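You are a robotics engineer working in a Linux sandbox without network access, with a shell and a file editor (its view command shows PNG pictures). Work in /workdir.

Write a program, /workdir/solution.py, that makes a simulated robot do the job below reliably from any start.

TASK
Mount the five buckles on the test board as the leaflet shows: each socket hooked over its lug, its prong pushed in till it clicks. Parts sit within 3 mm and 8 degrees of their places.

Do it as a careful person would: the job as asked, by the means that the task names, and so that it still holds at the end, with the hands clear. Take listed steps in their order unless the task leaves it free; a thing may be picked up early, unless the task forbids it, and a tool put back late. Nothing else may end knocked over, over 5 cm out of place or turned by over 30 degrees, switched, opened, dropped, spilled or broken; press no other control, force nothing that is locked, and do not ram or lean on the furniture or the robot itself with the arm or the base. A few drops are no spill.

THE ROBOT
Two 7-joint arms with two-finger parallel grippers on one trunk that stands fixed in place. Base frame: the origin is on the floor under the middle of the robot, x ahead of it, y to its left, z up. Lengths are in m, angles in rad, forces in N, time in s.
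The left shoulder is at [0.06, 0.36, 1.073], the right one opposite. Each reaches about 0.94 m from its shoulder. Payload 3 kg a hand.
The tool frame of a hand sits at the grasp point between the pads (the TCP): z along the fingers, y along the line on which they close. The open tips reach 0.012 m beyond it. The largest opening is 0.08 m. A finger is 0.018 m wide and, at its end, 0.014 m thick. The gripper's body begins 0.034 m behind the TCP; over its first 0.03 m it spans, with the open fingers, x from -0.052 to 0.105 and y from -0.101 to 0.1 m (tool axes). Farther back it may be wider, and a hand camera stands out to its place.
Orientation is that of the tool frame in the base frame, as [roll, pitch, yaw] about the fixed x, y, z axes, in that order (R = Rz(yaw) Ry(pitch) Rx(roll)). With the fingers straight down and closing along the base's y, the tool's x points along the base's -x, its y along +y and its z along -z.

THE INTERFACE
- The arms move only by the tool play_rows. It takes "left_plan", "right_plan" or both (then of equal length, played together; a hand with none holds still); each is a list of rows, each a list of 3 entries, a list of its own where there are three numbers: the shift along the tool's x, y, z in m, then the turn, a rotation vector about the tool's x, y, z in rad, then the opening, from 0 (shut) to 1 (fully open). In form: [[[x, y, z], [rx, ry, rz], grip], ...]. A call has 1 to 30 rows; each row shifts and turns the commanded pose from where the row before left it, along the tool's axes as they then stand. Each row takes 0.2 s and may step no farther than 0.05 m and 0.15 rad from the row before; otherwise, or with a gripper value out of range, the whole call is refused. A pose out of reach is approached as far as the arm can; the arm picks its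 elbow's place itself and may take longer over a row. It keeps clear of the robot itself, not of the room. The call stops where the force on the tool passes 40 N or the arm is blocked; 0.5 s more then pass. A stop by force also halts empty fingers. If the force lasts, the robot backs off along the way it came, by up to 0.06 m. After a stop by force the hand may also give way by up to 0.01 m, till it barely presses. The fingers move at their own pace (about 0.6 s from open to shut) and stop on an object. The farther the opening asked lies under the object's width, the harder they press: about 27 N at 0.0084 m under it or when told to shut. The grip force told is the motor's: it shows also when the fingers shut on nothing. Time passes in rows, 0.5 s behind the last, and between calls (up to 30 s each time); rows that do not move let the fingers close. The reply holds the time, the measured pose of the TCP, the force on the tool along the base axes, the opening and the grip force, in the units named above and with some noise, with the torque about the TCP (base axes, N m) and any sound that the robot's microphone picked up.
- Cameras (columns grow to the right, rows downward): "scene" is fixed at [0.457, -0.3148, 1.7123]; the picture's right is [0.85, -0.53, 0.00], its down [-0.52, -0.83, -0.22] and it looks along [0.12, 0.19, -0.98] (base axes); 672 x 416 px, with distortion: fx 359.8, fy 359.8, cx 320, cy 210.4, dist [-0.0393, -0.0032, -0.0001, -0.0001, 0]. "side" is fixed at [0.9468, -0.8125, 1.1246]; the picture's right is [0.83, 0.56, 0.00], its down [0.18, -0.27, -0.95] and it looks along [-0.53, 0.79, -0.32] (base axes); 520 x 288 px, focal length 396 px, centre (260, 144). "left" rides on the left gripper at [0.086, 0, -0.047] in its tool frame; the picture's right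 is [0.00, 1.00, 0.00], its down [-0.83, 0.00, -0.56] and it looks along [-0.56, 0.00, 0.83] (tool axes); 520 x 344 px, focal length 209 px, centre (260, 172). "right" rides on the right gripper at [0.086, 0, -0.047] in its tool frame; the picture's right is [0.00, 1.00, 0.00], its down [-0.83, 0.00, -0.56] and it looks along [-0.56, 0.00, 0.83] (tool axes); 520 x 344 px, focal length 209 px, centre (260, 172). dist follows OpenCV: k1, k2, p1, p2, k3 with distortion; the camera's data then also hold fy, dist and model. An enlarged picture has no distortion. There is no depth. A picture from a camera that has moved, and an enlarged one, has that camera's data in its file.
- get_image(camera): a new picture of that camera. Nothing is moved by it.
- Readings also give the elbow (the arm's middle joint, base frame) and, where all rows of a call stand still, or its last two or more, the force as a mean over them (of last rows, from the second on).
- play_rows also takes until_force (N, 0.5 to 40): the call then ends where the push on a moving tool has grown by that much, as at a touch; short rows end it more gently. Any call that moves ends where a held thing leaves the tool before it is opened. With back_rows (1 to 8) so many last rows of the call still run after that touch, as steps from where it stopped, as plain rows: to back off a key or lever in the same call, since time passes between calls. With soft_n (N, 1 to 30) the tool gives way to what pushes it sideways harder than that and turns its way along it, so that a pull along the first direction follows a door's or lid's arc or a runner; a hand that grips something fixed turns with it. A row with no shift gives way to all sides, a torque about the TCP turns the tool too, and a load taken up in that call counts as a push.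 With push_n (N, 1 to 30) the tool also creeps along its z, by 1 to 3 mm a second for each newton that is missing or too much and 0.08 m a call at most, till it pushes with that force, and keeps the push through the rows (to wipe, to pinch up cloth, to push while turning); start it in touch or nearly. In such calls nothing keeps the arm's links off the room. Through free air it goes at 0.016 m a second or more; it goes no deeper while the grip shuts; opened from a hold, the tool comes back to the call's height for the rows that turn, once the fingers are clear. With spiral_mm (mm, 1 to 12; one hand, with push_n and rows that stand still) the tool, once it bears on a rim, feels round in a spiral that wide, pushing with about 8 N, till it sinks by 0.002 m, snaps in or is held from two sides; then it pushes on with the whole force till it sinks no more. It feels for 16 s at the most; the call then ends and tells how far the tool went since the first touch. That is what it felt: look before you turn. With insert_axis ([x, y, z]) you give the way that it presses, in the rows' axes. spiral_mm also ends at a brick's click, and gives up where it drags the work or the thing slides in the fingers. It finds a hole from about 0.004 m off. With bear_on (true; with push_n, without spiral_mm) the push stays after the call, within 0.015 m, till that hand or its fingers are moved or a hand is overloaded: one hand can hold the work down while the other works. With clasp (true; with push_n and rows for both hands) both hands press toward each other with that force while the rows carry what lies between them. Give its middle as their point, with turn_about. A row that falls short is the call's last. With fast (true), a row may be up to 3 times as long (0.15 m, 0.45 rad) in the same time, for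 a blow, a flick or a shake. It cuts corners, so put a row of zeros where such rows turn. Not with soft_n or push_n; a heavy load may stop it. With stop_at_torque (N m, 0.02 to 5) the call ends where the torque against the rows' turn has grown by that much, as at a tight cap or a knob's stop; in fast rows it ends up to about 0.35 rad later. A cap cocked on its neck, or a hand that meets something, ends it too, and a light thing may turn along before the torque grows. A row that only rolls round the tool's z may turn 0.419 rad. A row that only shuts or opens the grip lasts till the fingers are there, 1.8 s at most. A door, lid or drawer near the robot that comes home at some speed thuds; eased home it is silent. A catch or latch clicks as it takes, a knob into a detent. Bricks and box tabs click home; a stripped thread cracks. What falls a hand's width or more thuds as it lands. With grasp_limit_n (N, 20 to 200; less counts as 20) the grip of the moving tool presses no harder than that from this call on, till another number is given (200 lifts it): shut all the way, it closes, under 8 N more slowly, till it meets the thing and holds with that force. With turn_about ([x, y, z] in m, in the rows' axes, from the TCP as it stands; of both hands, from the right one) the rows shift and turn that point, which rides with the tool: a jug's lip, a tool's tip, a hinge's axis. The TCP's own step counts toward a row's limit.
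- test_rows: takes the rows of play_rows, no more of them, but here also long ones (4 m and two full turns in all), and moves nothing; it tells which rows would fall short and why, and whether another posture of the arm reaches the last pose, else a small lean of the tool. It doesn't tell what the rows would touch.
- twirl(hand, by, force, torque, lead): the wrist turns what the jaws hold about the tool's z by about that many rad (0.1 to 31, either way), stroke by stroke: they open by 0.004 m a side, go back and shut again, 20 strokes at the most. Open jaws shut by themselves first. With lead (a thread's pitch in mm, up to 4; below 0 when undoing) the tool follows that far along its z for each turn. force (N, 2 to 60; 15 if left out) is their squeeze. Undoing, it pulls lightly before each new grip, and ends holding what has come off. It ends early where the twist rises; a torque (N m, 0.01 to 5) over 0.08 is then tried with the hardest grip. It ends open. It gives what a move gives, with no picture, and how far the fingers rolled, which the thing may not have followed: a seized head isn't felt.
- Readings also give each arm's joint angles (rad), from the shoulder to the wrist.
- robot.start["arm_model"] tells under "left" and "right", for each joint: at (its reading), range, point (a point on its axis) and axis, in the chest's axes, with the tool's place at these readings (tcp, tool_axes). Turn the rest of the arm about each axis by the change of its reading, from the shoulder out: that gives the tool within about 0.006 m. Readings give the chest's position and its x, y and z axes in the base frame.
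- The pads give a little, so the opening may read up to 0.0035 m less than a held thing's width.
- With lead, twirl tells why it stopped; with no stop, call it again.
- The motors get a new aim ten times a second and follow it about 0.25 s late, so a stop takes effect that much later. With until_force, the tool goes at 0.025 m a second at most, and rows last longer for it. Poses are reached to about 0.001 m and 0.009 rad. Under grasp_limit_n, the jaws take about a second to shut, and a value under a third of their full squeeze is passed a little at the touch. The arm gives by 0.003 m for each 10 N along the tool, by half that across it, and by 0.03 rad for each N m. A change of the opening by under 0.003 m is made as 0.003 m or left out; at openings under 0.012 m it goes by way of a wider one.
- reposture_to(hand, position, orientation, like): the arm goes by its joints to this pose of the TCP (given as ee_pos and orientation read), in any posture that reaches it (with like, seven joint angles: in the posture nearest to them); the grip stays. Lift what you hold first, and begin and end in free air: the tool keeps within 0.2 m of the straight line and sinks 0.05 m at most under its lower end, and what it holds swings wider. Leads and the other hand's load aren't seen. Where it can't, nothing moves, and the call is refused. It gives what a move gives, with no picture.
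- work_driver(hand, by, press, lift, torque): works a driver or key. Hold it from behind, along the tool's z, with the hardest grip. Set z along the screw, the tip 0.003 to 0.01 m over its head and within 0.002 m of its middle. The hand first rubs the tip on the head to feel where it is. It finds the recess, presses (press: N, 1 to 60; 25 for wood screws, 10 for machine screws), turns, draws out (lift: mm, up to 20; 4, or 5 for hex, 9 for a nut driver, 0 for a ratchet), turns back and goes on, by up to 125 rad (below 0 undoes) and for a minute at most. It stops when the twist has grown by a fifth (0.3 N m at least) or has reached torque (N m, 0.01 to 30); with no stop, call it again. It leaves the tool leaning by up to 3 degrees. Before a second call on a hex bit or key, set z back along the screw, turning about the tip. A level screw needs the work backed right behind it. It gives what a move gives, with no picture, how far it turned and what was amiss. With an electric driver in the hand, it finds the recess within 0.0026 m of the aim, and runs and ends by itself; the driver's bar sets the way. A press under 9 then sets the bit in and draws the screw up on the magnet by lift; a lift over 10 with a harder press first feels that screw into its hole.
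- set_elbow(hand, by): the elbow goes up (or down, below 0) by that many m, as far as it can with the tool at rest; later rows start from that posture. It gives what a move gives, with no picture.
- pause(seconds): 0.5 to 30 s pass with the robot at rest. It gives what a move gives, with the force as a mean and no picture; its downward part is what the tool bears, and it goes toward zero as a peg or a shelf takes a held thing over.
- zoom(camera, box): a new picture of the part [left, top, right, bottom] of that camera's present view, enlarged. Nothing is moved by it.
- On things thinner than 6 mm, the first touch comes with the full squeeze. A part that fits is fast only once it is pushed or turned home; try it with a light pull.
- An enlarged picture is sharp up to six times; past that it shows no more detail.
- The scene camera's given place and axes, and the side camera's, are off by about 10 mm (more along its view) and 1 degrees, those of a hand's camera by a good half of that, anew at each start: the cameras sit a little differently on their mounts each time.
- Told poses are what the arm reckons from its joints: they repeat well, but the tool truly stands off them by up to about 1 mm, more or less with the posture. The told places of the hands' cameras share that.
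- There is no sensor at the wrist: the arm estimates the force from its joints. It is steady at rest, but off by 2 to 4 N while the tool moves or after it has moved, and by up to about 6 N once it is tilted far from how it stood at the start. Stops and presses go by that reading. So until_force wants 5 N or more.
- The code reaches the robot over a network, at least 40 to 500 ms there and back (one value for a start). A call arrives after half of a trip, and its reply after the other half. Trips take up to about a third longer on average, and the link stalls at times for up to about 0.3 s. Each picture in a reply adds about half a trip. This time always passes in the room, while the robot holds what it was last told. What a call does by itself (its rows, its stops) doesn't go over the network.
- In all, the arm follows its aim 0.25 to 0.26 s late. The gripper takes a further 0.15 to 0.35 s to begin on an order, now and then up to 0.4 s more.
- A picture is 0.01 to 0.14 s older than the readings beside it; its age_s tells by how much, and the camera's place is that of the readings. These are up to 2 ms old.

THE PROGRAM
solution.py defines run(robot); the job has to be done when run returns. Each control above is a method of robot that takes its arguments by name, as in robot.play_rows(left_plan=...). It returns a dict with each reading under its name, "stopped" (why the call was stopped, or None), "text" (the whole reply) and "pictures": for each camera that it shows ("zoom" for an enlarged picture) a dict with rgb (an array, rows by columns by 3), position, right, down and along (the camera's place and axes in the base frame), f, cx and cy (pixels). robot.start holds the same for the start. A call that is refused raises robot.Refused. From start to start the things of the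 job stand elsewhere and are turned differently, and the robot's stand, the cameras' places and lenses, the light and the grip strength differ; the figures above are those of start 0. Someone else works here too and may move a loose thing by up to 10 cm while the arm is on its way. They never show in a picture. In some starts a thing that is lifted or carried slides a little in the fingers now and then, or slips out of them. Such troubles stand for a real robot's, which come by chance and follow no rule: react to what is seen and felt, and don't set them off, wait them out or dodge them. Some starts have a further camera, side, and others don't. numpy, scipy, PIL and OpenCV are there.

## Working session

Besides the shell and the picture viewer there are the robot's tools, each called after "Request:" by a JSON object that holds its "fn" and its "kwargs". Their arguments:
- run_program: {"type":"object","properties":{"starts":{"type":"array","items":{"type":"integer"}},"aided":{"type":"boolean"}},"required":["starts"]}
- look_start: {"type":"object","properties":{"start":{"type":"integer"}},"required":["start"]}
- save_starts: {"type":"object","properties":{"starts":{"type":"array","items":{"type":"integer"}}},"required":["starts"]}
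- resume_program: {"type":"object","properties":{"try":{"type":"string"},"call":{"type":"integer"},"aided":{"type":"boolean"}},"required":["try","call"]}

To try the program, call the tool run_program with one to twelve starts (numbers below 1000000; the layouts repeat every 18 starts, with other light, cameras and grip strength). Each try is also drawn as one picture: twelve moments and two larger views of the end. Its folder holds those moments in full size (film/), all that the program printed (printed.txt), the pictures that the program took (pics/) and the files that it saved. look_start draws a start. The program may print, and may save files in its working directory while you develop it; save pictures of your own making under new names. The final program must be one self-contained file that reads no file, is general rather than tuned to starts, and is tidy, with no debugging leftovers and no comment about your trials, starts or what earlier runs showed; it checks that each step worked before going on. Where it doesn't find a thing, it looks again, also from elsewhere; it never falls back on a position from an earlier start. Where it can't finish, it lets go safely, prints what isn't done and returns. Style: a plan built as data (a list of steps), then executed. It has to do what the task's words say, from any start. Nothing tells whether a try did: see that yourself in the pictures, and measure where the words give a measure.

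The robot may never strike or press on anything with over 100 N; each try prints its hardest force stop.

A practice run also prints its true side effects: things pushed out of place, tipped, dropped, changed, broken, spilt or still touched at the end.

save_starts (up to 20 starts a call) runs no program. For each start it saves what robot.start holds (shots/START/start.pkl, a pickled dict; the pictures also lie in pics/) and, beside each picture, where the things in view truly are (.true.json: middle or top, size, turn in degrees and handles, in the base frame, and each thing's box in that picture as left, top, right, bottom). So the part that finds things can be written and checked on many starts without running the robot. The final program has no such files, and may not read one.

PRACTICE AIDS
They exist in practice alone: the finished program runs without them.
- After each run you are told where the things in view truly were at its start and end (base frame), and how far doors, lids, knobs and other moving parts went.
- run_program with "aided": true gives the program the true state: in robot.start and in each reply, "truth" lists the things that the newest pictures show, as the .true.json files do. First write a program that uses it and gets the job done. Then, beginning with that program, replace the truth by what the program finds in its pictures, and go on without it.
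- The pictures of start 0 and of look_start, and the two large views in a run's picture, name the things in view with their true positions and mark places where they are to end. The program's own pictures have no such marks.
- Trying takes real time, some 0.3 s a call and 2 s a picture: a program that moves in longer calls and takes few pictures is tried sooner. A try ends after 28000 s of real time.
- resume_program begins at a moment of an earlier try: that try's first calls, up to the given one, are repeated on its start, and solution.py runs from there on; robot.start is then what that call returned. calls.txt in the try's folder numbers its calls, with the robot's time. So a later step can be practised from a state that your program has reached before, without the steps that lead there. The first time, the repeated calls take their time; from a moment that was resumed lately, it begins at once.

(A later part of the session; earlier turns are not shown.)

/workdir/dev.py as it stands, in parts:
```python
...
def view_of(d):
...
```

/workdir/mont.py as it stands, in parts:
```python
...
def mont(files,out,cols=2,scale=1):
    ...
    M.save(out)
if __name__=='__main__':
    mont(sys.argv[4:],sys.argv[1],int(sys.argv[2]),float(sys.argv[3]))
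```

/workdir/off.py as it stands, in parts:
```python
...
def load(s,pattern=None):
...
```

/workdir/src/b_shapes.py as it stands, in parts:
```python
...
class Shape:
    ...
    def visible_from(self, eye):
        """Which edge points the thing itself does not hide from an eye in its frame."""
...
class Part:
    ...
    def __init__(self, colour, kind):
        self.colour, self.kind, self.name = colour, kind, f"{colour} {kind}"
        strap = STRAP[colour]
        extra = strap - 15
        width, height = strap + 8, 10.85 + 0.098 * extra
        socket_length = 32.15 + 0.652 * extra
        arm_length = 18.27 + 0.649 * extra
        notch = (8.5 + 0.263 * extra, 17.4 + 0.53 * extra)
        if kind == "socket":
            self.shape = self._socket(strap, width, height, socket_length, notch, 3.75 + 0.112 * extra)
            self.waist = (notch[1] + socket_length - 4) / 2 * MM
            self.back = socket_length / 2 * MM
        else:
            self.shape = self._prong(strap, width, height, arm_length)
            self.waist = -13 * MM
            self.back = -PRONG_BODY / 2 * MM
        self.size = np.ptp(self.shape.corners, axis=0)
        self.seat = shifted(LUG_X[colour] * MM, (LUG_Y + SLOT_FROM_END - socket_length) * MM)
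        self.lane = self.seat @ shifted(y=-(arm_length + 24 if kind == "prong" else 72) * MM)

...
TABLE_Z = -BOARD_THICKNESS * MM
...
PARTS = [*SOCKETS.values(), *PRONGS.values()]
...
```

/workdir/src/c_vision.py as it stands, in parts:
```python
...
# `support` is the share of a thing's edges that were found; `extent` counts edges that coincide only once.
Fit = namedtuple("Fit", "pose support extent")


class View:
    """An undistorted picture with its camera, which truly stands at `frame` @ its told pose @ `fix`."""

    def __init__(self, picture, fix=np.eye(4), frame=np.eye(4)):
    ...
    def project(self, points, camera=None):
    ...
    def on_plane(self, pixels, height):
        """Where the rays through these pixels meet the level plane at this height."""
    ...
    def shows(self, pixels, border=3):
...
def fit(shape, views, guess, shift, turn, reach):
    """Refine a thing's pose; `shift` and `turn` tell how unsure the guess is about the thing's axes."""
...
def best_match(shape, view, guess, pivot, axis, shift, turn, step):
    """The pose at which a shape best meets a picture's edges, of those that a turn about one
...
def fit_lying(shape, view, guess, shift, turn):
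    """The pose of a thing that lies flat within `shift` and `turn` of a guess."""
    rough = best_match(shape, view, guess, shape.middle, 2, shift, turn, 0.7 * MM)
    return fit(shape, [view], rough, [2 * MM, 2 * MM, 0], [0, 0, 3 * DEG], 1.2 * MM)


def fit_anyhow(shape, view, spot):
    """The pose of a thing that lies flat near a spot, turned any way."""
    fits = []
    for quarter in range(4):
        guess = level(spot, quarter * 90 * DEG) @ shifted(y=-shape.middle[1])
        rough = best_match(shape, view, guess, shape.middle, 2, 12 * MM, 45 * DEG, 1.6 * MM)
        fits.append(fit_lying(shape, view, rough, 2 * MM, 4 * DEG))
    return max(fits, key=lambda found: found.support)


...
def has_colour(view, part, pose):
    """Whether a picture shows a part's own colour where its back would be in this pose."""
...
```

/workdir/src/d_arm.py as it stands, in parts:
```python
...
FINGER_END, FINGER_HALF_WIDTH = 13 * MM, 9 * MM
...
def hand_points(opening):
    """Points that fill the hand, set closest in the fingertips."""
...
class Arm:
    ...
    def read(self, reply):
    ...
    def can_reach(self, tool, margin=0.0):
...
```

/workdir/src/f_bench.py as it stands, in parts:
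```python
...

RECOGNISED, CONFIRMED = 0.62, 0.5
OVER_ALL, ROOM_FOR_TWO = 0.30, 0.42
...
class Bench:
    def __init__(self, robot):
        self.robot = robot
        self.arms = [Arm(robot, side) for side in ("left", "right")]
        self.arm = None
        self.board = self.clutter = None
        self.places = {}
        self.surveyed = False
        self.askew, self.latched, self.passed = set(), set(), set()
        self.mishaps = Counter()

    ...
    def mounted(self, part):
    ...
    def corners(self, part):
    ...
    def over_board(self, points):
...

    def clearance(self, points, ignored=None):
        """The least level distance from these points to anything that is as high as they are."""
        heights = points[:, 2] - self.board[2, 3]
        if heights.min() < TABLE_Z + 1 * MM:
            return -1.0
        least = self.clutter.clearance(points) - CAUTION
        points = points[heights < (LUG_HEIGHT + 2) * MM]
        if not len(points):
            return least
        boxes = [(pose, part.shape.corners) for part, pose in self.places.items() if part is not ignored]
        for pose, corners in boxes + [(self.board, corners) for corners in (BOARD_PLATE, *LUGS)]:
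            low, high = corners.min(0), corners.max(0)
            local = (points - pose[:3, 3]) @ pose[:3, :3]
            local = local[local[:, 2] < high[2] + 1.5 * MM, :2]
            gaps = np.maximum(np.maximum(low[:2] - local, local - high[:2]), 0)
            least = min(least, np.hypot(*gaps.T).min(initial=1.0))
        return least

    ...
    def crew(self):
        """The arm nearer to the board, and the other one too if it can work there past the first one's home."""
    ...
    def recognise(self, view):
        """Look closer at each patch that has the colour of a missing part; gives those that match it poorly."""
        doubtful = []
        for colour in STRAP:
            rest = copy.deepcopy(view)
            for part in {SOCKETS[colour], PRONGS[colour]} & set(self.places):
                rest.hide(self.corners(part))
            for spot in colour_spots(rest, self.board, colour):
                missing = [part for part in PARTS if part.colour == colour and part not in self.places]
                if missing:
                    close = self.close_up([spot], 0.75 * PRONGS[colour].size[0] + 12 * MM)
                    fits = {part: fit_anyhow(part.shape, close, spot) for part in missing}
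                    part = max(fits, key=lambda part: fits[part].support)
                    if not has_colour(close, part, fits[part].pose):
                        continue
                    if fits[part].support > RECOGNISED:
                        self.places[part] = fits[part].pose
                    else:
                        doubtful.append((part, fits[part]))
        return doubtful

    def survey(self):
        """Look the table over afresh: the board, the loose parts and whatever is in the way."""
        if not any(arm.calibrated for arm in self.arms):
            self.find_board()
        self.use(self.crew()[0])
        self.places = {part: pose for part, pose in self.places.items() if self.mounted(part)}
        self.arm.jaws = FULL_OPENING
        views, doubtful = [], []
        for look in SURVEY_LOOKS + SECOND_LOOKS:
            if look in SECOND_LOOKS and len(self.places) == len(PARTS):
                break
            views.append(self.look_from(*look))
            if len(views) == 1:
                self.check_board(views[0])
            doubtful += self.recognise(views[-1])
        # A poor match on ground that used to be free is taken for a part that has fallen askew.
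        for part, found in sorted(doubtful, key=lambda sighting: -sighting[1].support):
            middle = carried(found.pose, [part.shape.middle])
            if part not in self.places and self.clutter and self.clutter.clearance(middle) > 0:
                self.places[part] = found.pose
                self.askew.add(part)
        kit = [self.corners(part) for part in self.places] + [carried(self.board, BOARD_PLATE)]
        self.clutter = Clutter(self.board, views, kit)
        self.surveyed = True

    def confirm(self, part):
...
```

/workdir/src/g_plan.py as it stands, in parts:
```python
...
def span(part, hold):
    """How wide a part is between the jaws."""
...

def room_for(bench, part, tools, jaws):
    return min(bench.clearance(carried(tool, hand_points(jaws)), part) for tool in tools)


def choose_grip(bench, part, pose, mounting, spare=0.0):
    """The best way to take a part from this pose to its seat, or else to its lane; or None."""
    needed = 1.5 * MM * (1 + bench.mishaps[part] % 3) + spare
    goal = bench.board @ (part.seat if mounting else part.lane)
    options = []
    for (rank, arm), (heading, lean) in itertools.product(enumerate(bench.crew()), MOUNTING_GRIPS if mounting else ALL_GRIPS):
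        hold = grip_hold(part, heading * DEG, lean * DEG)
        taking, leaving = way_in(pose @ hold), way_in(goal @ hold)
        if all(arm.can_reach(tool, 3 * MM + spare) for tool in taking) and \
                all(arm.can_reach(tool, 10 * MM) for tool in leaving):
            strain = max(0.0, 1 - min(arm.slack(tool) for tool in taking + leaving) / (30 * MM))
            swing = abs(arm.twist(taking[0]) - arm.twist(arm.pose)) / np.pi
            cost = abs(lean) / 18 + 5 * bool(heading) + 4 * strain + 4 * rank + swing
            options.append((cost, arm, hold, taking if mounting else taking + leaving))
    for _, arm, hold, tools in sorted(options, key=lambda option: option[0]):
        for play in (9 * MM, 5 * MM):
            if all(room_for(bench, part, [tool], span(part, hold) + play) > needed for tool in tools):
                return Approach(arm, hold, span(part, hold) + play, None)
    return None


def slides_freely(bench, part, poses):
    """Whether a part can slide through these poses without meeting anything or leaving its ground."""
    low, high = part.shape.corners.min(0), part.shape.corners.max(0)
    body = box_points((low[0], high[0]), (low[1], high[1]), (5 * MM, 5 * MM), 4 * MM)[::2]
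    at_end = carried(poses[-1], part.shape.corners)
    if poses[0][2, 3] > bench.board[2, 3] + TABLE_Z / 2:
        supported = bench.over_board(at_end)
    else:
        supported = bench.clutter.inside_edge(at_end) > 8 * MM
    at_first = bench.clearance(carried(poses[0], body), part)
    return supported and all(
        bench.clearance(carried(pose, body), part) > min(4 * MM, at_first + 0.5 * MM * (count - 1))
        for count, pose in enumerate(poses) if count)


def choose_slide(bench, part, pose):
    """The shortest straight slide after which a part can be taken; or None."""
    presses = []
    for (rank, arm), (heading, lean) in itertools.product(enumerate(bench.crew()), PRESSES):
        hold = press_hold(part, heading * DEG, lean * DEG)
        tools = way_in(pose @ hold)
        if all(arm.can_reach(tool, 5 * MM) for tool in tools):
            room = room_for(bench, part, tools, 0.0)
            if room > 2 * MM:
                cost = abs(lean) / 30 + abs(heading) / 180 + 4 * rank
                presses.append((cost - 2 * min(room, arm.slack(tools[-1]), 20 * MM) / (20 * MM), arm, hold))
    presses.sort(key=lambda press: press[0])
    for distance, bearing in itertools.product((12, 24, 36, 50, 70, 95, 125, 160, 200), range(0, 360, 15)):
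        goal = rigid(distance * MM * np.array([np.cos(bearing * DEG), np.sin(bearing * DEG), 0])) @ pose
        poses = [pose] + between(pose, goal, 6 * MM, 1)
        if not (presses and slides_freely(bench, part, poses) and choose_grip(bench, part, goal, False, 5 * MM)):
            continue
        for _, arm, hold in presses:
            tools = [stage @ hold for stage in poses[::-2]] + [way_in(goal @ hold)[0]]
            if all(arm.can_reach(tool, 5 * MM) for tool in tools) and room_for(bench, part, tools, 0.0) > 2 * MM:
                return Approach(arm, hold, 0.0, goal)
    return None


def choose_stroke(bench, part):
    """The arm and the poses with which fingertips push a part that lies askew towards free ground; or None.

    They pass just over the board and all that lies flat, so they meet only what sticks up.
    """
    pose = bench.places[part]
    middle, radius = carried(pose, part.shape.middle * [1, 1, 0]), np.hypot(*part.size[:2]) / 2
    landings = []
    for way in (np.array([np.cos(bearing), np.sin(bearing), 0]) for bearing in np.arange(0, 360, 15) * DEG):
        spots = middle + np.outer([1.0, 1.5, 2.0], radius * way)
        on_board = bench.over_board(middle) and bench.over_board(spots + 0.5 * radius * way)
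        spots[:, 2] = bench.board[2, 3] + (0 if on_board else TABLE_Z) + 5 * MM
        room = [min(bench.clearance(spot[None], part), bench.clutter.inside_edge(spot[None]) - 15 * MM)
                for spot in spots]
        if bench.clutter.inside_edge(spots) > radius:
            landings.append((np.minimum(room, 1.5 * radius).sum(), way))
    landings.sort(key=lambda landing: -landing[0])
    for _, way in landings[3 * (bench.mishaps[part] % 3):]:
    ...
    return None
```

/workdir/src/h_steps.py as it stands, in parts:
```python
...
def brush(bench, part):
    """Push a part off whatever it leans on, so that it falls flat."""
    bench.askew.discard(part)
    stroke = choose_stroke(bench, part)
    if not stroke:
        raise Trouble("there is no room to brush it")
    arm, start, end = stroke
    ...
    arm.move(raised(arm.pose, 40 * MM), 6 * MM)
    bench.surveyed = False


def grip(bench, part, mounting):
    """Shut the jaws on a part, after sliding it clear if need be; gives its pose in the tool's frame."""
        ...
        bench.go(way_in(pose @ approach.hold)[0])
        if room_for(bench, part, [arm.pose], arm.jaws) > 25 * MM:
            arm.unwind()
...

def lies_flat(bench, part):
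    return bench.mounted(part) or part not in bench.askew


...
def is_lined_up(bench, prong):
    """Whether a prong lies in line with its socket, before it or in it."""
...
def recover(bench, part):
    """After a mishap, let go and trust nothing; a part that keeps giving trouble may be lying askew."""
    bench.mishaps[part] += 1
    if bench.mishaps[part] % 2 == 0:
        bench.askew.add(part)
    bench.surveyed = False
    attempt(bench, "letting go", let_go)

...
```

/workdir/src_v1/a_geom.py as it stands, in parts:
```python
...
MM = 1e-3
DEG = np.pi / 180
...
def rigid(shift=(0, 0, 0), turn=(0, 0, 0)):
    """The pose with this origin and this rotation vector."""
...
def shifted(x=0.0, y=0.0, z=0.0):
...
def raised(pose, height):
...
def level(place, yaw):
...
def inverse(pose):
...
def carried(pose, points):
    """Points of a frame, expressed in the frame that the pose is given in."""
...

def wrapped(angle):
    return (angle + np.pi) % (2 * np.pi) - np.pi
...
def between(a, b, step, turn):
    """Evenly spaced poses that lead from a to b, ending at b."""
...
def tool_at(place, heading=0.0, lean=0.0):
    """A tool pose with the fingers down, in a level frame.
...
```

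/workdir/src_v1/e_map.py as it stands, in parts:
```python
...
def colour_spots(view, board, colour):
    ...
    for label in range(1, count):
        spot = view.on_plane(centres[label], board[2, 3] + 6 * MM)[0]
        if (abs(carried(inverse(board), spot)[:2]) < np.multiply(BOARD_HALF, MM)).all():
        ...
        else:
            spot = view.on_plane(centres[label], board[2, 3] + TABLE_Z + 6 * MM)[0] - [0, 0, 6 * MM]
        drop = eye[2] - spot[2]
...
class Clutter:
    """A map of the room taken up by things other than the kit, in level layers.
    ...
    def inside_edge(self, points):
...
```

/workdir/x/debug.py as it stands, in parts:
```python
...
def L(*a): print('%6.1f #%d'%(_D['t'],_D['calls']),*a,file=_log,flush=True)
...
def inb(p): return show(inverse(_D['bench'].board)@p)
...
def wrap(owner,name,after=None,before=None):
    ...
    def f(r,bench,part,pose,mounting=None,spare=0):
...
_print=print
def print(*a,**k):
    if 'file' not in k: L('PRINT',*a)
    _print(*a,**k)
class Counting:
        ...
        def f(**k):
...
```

```bash
cd /workdir && cp -r src src_v2 && python3 - <<'EOF'
def sub(f,a,b):
    s=open(f).read(); assert s.count(a)==1,(f,a,s.count(a)); open(f,'w').write(s.replace(a,b))
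sub('src/c_vision.py','''    """The pose of a thing that lies flat within `shift` and `turn` of a guess."""
    rough = best_match(shape, view, guess, shape.middle, 2, shift, turn, 0.7 * MM)
    return fit(shape, [view], rough, [2 * MM, 2 * MM, 0], [0, 0, 3 * DEG], 1.2 * MM)


def fit_anyhow(shape, view, spot):
    """The pose of a thing that lies flat near a spot, turned any way."""
    fits = []
    for quarter in range(4):
        guess = level(spot, quarter * 90 * DEG) @ shifted(y=-shape.middle[1])
        rough = best_match(shape, view, guess, shape.middle, 2, 12 * MM, 45 * DEG, 1.6 * MM)
        fits.append(fit_lying(shape, view, rough, 2 * MM, 4 * DEG))
    return max(fits, key=lambda found: found.support)
''','''    """The pose of a thing that rests on level ground within `shift` and `turn` of a guess."""
    rough = best_match(shape, view, guess, shape.middle, upright_axis(guess), shift, turn, 0.7 * MM)
    up = np.eye(3)[upright_axis(guess)]
    return fit(shape, [view], rough, (1 - up) * 2 * MM, up * 3 * DEG, 1.2 * MM)


def fit_anyhow(shape, view, spot, rest=np.eye(4)):
    """The pose of a thing that is seen at a spot on the ground, tipped as by `rest` and turned any way."""
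    tipped = rest @ rigid(-shape.middle)
    height = carried(tipped, shape.corners)[:, 2].max()
    middle = view.on_plane(view.project(spot + [0, 0, SPOT_HEIGHT]), spot[2] + height)[0]
    fits = []
    for quarter in range(4):
        guess = level(middle, quarter * 90 * DEG) @ tipped
        rough = best_match(shape, view, guess, shape.middle, upright_axis(guess), 12 * MM, 45 * DEG, 1.6 * MM)
        fits.append(fit_lying(shape, view, rough, 2 * MM, 4 * DEG))
    return max(fits, key=lambda found: found.support)
''')
sub('src/c_vision.py','''Fit = namedtuple("Fit", "pose support extent")
''','''Fit = namedtuple("Fit", "pose support extent")

SPOT_HEIGHT = 6 * MM
# Flat, on either side, on either end.
RESTS = [rigid(turn=np.multiply(turn, DEG)) for turn in ((0, 0, 0), (0, 90, 0), (0, -90, 0), (90, 0, 0), (-90, 0, 0))]
''')
sub('src/a_geom.py','''def wrapped(angle):''','''def upright_axis(pose):
    return np.argmax(abs(pose[2, :3]))


def wrapped(angle):''')
s=open('src/e_map.py').read()
s=s.replace("board[2, 3] + 6 * MM)[0]","board[2, 3] + SPOT_HEIGHT)[0]").replace("TABLE_Z + 6 * MM)[0] - [0, 0, 6 * MM]","TABLE_Z + SPOT_HEIGHT)[0] - [0, 0, SPOT_HEIGHT]")
open('src/e_map.py','w').write(s)
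EOF
python3 build.py && cat dev.py | head -30 && cat > t16.py <<'EOF'
from dev import *
from mont import mont
import time
P={p.name:p for p in PARTS}
def draw(v,shape,pose,tag):
    im=(255*(v.rgb.clip(0,255)/255)**.75).astype(np.uint8).copy()
    q=v.project(carried(pose,shape.points)); ok=v.shows(q)&shape.visible_from(carried(inverse(pose),v.camera[:3,3]))
    for p in q[ok]: cv2.circle(im,tuple(np.round(p).astype(int).tolist()),1,(255,255,255),-1)
    cv2.putText(im,tag,(5,30),0,.9,(255,255,0),2); return im
def test(run,name,lo,hi,most=8):
    K=pickle.load(open(f'runs/{run}/fits.pkl','rb')); ims=[]; board=pickle.load(open(f'runs/{run}/map1.pkl','rb'))['board']
    for tag,d,nm,spot,pose,sup,n in K:
        if tag=='any' and nm==name and lo<=n<=hi and sup<.62 and len(ims)<most:
            v=view_of(dict(d,rgb=d['rgb'].astype(np.float32))); p=P[name]; t=time.time()
            F=[fit_anyhow(p.shape,v,spot,r) for r in RESTS]; k=int(np.argmax([f.extent for f in F]))
            print(n,'sup',np.round([f.support for f in F],2),'ext',np.round([f.extent for f in F],2),k,np.round(carried(inverse(board)@F[k].pose,p.shape.middle)*1e3),has_colour(v,p,F[k].pose),'%.1fs'%(time.time()-t))
            ims.append(draw(v,p.shape,F[k].pose,'%d r%d %.2f'%(n,k,F[k].support)))
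    return ims
if __name__=='__main__':
    ims=test('033_start6','green socket',17,50)+test('033_start6','blue socket',1150,1195,4)
    mont(ims,'/tmp/m.png',4,.6)
EOF
python3 t16.py
```

```text
1632 lines
import glob,pickle,time,sys,json
exec(''.join(open(f).read() for f in sorted(glob.glob('/workdir/src/[a-y]_*.py'))))
from mont import mont
np.set_printoptions(precision=3,suppress=True,linewidth=200)
def overlay(view,items,zoom=2,gamma=.75):
    im=cv2.resize((255*(view.rgb.clip(0,255)/255)**gamma).astype(np.uint8),None,fx=zoom,fy=zoom,interpolation=cv2.INTER_CUBIC)
    for k,(shape,pose) in enumerate(items):
        q=view.project(carried(pose,shape.points)); ok=view.shows(q)&shape.visible_from(carried(inverse(pose),view.camera[:3,3]))
        for p in q[ok]: cv2.circle(im,tuple(np.round((p+.5)*zoom-.5).astype(int)),1,[(0,255,255),(255,0,255),(255,255,255)][k%3],-1)
    return im
def show(T): return np.r_[T[:3,3]*1e3,turn_of(T)/DEG].round(2)
def truth(s):
    T={}
    for f in glob.glob(f'/workdir/shots/{s%18}/pics/*.true.json'):
        for t in json.load(open(f))['things']: T[(t['name'],tuple(t['centre']))]=t
    return list(T.values())
def view_of(d):
    v=View.__new__(View); v.__dict__.update(d); return v
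def truth_parts(T,z):
    out={}
    for part in PARTS:
        for t in T:
            if t['name']=='buckle '+part.kind and abs(t['size'][0]-part.width)<.0015:
                out[part]=level([*t['centre'][:2],z],t['yaw']*DEG)@shifted(0,-part.shape.middle[1])
    return out
def map_picture(c,things=()):
    occ=c.distances==0
    h=np.where(occ.any(0),c.LAYERS-np.argmax(occ[::-1],0),0)
    im=cv2.applyColorMap((np.sqrt(h/31)*255).astype(np.uint8),cv2.COLORMAP_TURBO)[...,::-1].copy()
    im[h==0]=200; im[(c.to_edge==0)&(h==0)]=90
24 sup [0.32 0.42 0.51 0.44 0.41] ext [0.32 0.42 0.28 0.4  0.35] 1 [ 185. -147.    1.] True 2.5s
26 sup [0.43 0.88 0.93 0.71 0.59] ext [0.28 0.8  0.89 0.65 0.51] 2 [-52.  35.  16.] True 2.4s
33 sup [0.17 0.83 0.84 0.35 0.35] ext [0.17 0.82 0.83 0.35 0.35] 2 [-52.  34.  16.] True 2.3s
34 sup [0.32 0.94 0.86 0.37 0.37] ext [0.29 0.93 0.85 0.35 0.35] 1 [-53.  34.  16.] True 2.5s
35 sup [0.26 0.86 0.86 0.55 0.44] ext [0.19 0.52 0.55 0.36 0.31] 2 [-53.  35.  16.] True 2.4s
36 sup [0.24 0.82 0.86 0.41 0.35] ext [0.23 0.78 0.82 0.4  0.35] 2 [-52.  36.  16.] True 2.4s
37 sup [0.28 0.94 0.94 0.45 0.43] ext [0.28 0.92 0.92 0.44 0.42] 1 [-52.  35.  16.] True 2.5s
38 sup [0.33 0.9  0.95 0.38 0.37] ext [0.28 0.88 0.92 0.37 0.36] 2 [-53.  35.  16.] True 2.3s
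1153 sup [0.28 0.94 0.9  0.56 0.53] ext [0.16 0.66 0.72 0.44 0.42] 2 [ -55. -159.    4.] True 2.5s
1157 sup [0.29 0.88 0.88 0.68 0.59] ext [0.22 0.77 0.78 0.58 0.47] 2 [ -55. -160.    4.] True 2.5s
1158 sup [0.31 0.9  0.93 0.49 0.4 ] ext [0.22 0.9  0.92 0.49 0.4 ] 2 [ -55. -158.    4.] False 2.7s
1159 sup [0.42 0.9  0.91 0.59 0.49] ext [0.33 0.88 0.89 0.56 0.46] 2 [ -55. -158.    4.] True 2.7s
```

View /tmp/m.png

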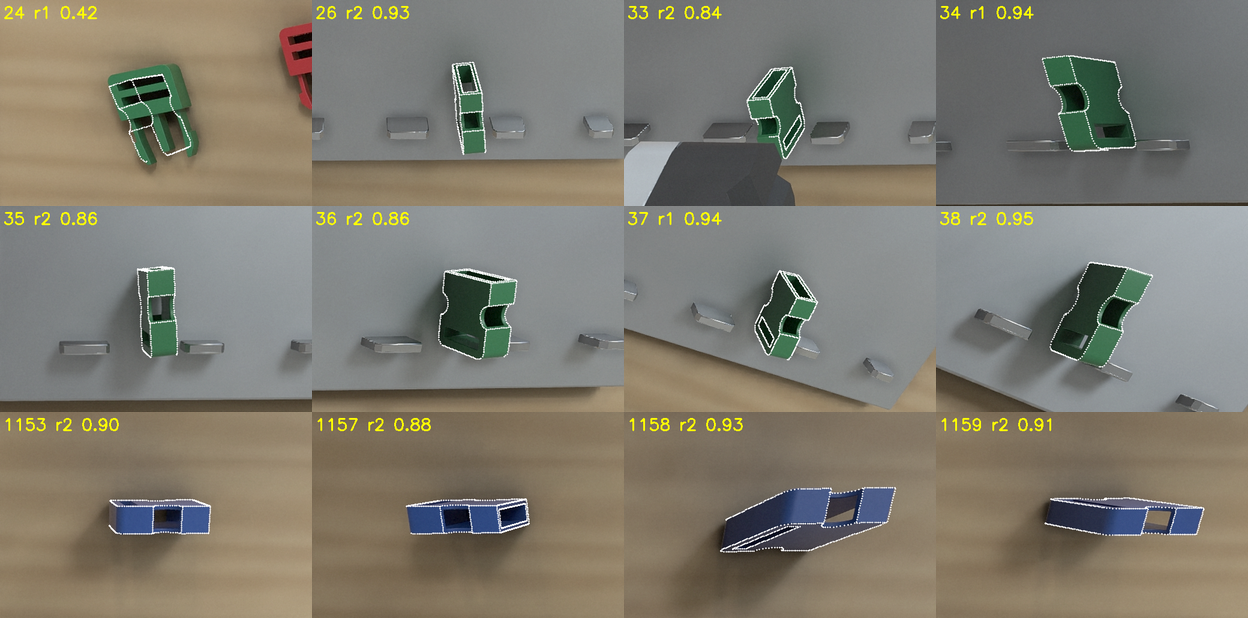

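```bash
cd /workdir && python3 - <<'EOF'
def sub(f,a,b):
    s=open(f).read(); assert s.count(a)==1,(f,a,s.count(a)); open(f,'w').write(s.replace(a,b))
sub('src/c_vision.py','''# Flat, on either side, on either end.
RESTS = [rigid(turn=np.multiply(turn, DEG)) for turn in ((0, 0, 0), (0, 90, 0), (0, -90, 0), (90, 0, 0), (-90, 0, 0))]
''','''ON_EDGE = [rigid(turn=np.multiply(turn, DEG)) for turn in ((0, 90, 0), (90, 0, 0), (-90, 0, 0))]
''')
f='src/f_bench.py'
sub(f,'''        self.board = self.clutter = None
        self.places = {}
''','''        self.board = self.clutter = None
        self.places, self.maps = {}, []
''')
sub(f,'''    def clearance(self, points, ignored=None):''','''    def middle(self, part):
        return carried(self.places[part], part.shape.middle)

    def clearance(self, points, ignored=()):''')
sub(f,"if part is not ignored]","if part not in ignored]")
sub(f,'''        """Look closer at each patch that has the colour of a missing part; gives those that match it poorly."""''',
'''        """Look closer at each patch that has the colour of a missing part; gives those that match none."""''')
sub(f,'''                    if not has_colour(close, part, fits[part].pose):
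                        continue
                    if fits[part].support > RECOGNISED:
                        self.places[part] = fits[part].pose
                    else:
                        doubtful.append((part, fits[part]))
        return doubtful
''','''                    if fits[part].support > RECOGNISED and has_colour(close, part, fits[part].pose):
                        self.places[part] = fits[part].pose
                    else:
                        doubtful.append((colour, close, spot))
        return doubtful

    def find_askew(self, part, doubtful):
        """Seek a part that stands on edge or leans on something, on ground that has been free before."""
        standing, leaning = [], []
        for colour, view, spot in doubtful:
            known = any(np.linalg.norm((self.middle(other) - spot)[:2]) < 12 * MM for other in self.places)
            if colour == part.colour and not known and any(old.clearance(spot[None]) > 0 for old in self.maps):
                flat, *on_edge = (fit_anyhow(part.shape, view, spot, rest) for rest in [np.eye(4)] + ON_EDGE)
                standing += [found for found in on_edge
                             if found.support > STANDING and has_colour(view, part, found.pose)]
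                if has_colour(view, part, flat.pose):
                    leaning.append(flat._replace(pose=raised(flat.pose, 11 * MM)))
        if standing or leaning:
            self.places[part] = max(standing or leaning, key=lambda found: found.extent).pose
            self.askew.add(part)
''')
sub(f,'''        # A poor match on ground that used to be free is taken for a part that has fallen askew.
        for part, found in sorted(doubtful, key=lambda sighting: -sighting[1].support):
            middle = carried(found.pose, [part.shape.middle])
            if part not in self.places and self.clutter and self.clutter.clearance(middle) > 0:
                self.places[part] = found.pose
                self.askew.add(part)
''','''        for part in PARTS:
            if part not in self.places:
                self.find_askew(part, doubtful)
''')
sub(f,'''        self.clutter = Clutter(self.board, views, kit)
''','''        self.clutter = Clutter(self.board, views, kit)
        self.maps.append(self.clutter)
''')
sub(f,"RECOGNISED, CONFIRMED = 0.62, 0.5","STANDING, RECOGNISED, CONFIRMED = 0.72, 0.62, 0.5")
f='src/g_plan.py'
s=open(f).read()
s=s.replace('''def room_for(bench, part, tools, jaws):
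    return min(bench.clearance(carried(tool, hand_points(jaws)), part) for tool in tools)
''','''def room_for(bench, tools, jaws, ignored):
    return min(bench.clearance(carried(tool, hand_points(jaws)), ignored) for tool in tools)
''')
s=s.replace("room_for(bench, part, [tool], span(part, hold) + play)","room_for(bench, [tool], span(part, hold) + play, [part])")
s=s.replace("room_for(bench, part, tools, 0.0)","room_for(bench, tools, 0.0, [part])")
s=s.replace("body), part)","body), [part])")
s=s[:s.index('def choose_stroke')]+'''def open_ways(bench, part):
    """The level directions in which a part can be pushed, those that lead to the freest ground first."""
    middle, face = bench.middle(part), bench.places[part][:3, 2]
    rooms = {}
    for bearing in np.arange(0, 360, 15) * DEG:
        way = np.array([np.cos(bearing), np.sin(bearing), 0])
        spots = middle + np.outer([1.0, 1.5, 2.0], part.radius * way)
        on_board = bench.over_board(middle) and bench.over_board(spots + 0.5 * part.radius * way)
        spots[:, 2] = bench.board[2, 3] + (0 if on_board else TABLE_Z) + 5 * MM
        if bench.clutter.inside_edge(spots) > part.radius and np.hypot(face @ way, face[2]) > 0.8:
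            rooms[bearing] = sum(min(bench.clearance(spot, [part]), bench.clutter.inside_edge(spot) - 15 * MM,
                                     1.5 * part.radius) for spot in spots[:, None])
    return sorted(rooms, key=rooms.get, reverse=True)


def choose_stroke(bench, part):
    """The arm and the poses with which fingertips push a part along, or over if it stands on edge; or None."""
    middle, top = bench.middle(part), bench.corners(part)[:, 2].max()
    ground = bench.board[2, 3] + (0 if bench.over_board(middle) else TABLE_Z)
    heights = np.arange(ground + 3.5 * MM, top - 3 * MM, 5 * MM) if upright_axis(bench.places[part]) == 2 else [top - 5 * MM]
    loose = [other for other in bench.places if not bench.mounted(other)]
    for bearing in np.roll(open_ways(bench, part), -2 * (bench.mishaps[part] % 3)):
        for arm, height, heading in itertools.product(bench.crew(), heights, (-90, 90, -45, -135, 45, 135, 0, 180)):
            start, end = (level((*middle[:2], height + FINGER_END), bearing) @ tool_at((shift, 0, 0), heading * DEG)
                          for shift in (-part.radius - 18 * MM, 0.3 * part.radius))
            down, along = [raised(start, 40 * MM), start], between(start, end, 10 * MM, 1)
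            if (all(arm.can_reach(tool, 5 * MM) for tool in down + along)
                    and room_for(bench, down, 0.0, [part]) > 3 * MM and room_for(bench, along, 0.0, loose) > 2 * MM):
                return arm, start, end
    return None
'''
open(f,'w').write(s)
sub('src/b_shapes.py','''        self.size = np.ptp(self.shape.corners, axis=0)
''','''        self.size = np.ptp(self.shape.corners, axis=0)
        self.radius = np.hypot(*self.size[:2]) / 2
''')
f='src/h_steps.py'
sub(f,"room_for(bench, part, [arm.pose], arm.jaws)","room_for(bench, [arm.pose], arm.jaws, [part])")
sub(f,'''    """Push a part off whatever it leans on, so that it falls flat."""
    bench.askew.discard(part)
''','''    """Push a part over, or away from whatever it leans on or lies against."""
    bench.askew.discard(part)
''')
sub(f,'''    bench.surveyed = False


def grip''','''    bench.mishaps[part] += 1
    bench.surveyed = False


def grip''')
sub(f,'''def lies_flat(bench, part):
    return bench.mounted(part) or part not in bench.askew
''','''def lies_flat(bench, part):
    return bench.mounted(part) or part not in bench.askew or is_lined_up(bench, part)
''')
EOF
grep -n "mishaps" src/*.py; grep -n "room_for\|clearance(" src/*.py x/*.py t7.py| cut -c1-170
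```

```text
src/f_bench.py:28:        self.mishaps = Counter()
src/g_plan.py:47:    needed = 1.5 * MM * (1 + bench.mishaps[part] % 3) + spare
src/g_plan.py:126:    for bearing in np.roll(open_ways(bench, part), -2 * (bench.mishaps[part] % 3)):
src/h_steps.py:46:    bench.mishaps[part] += 1
src/h_steps.py:314:    bench.mishaps[part] += 1
src/h_steps.py:315:    if bench.mishaps[part] % 2 == 0:
src/e_map.py:149:    def clearance(self, points):
src/f_bench.py:54:    def clearance(self, points, ignored=()):
src/f_bench.py:59:        least = self.clutter.clearance(points) - CAUTION
src/f_bench.py:119:            return arm.slack(tool) > 0 and (at_an_end or self.clearance(carried(tool, points)) > 4 * MM)
src/f_bench.py:231:            if colour == part.colour and not known and any(old.clearance(spot[None]) > 0 for old in self.maps):
src/g_plan.py:41:def room_for(bench, tools, jaws, ignored):
src/g_plan.py:42:    return min(bench.clearance(carried(tool, hand_points(jaws)), ignored) for tool in tools)
src/g_plan.py:61:            if all(room_for(bench, [tool], span(part, hold) + play, [part]) > needed for tool in tools):
src/g_plan.py:75:    at_first = bench.clearance(carried(poses[0], body), [part])
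src/g_plan.py:77:        bench.clearance(carried(pose, body), [part]) > min(4 * MM, at_first + 0.5 * MM * (count - 1))
src/g_plan.py:88:            room = room_for(bench, tools, 0.0, [part])
src/g_plan.py:100:            if all(arm.can_reach(tool, 5 * MM) for tool in tools) and room_for(bench, tools, 0.0, [part]) > 2 * MM:
src/g_plan.py:115:            rooms[bearing] = sum(min(bench.clearance(spot, [part]), bench.clutter.inside_edge(spot) - 15 * MM,
src/g_plan.py:132:                    and room_for(bench, down, 0.0, [part]) > 3 * MM and room_for(bench, along, 0.0, loose) > 2 * MM):
src/h_steps.py:62:        if room_for(bench, [arm.pose], arm.jaws, [part]) > 25 * MM:
src/h_steps.py:108:    return bench.arm.can_reach(tool) and bench.clearance(carried(tool, HAND_BODY)) > -CAUTION
```

```bash
cd /workdir && python3 - <<'EOF'
def sub(f,a,b):
    s=open(f).read(); assert s.count(a)==1,(f,a,s.count(a)); open(f,'w').write(s.replace(a,b))
sub('src/h_steps.py','''    bench.mishaps[part] += 1
    bench.surveyed = False


def grip''','''    bench.surveyed = False


def grip''')
sub('src/h_steps.py','''    stroke = choose_stroke(bench, part)
''','''    stroke = choose_stroke(bench, part)
    bench.strokes[part] += 1
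''')
sub('src/f_bench.py',"self.mishaps = Counter()","self.mishaps, self.strokes = Counter(), Counter()")
sub('src/g_plan.py',"-2 * (bench.mishaps[part] % 3)","-2 * (bench.strokes[part] % 4)")
sub('x/debug.py',"    _print(*a,**k)","    if 'file' in k or 'Not done' in a[0] and 'holds' in a[0]: _print(*a,**k)")
EOF
cat >> x/drops.py <<'EOF'
wrap(Bench,'find_askew',lambda r,b,part,d:L('  ASKEW',part.name,part in b.places and inb(b.places[part])))
EOF
cat > ev.py <<'EOF'
import sys,glob,re
for f in sorted(glob.glob(f'runs/{sys.argv[1]}_*/log.txt')):
    print(f[5:-8]); last=None; n=0
    for l in open(f):
        m=re.search(r'(DROP|STROKE|ASKEW|STOP|SLIDE|PRINT|Traceback)(.*)',l)
        if not m or 'on purpose' in l or 'Not done' in l: continue
        t=m.group(2); 
        if m.group(1)=='PRINT': t=t.split(',')[0]+':'+t.split(':')[-1]
        if m.group(1)=='STROKE': t=t.split(' at ')[0]
        if m.group(1)=='SLIDE': t=re.sub(r"\('.*'slack \d+',",'',t)
        t=re.sub(r'(\d)\.\d+',r'\1',t).replace(', ',',')
        n+=1
        if n<int(sys.argv[2] if len(sys.argv)>2 else 45): print('  ',l.split()[0].split('.')[0],m.group(1),t[:100])
    print('   end',l.split()[0],n)
EOF
python3 build.py x/debug.py x/drops.py
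```

```text
1775 lines
```

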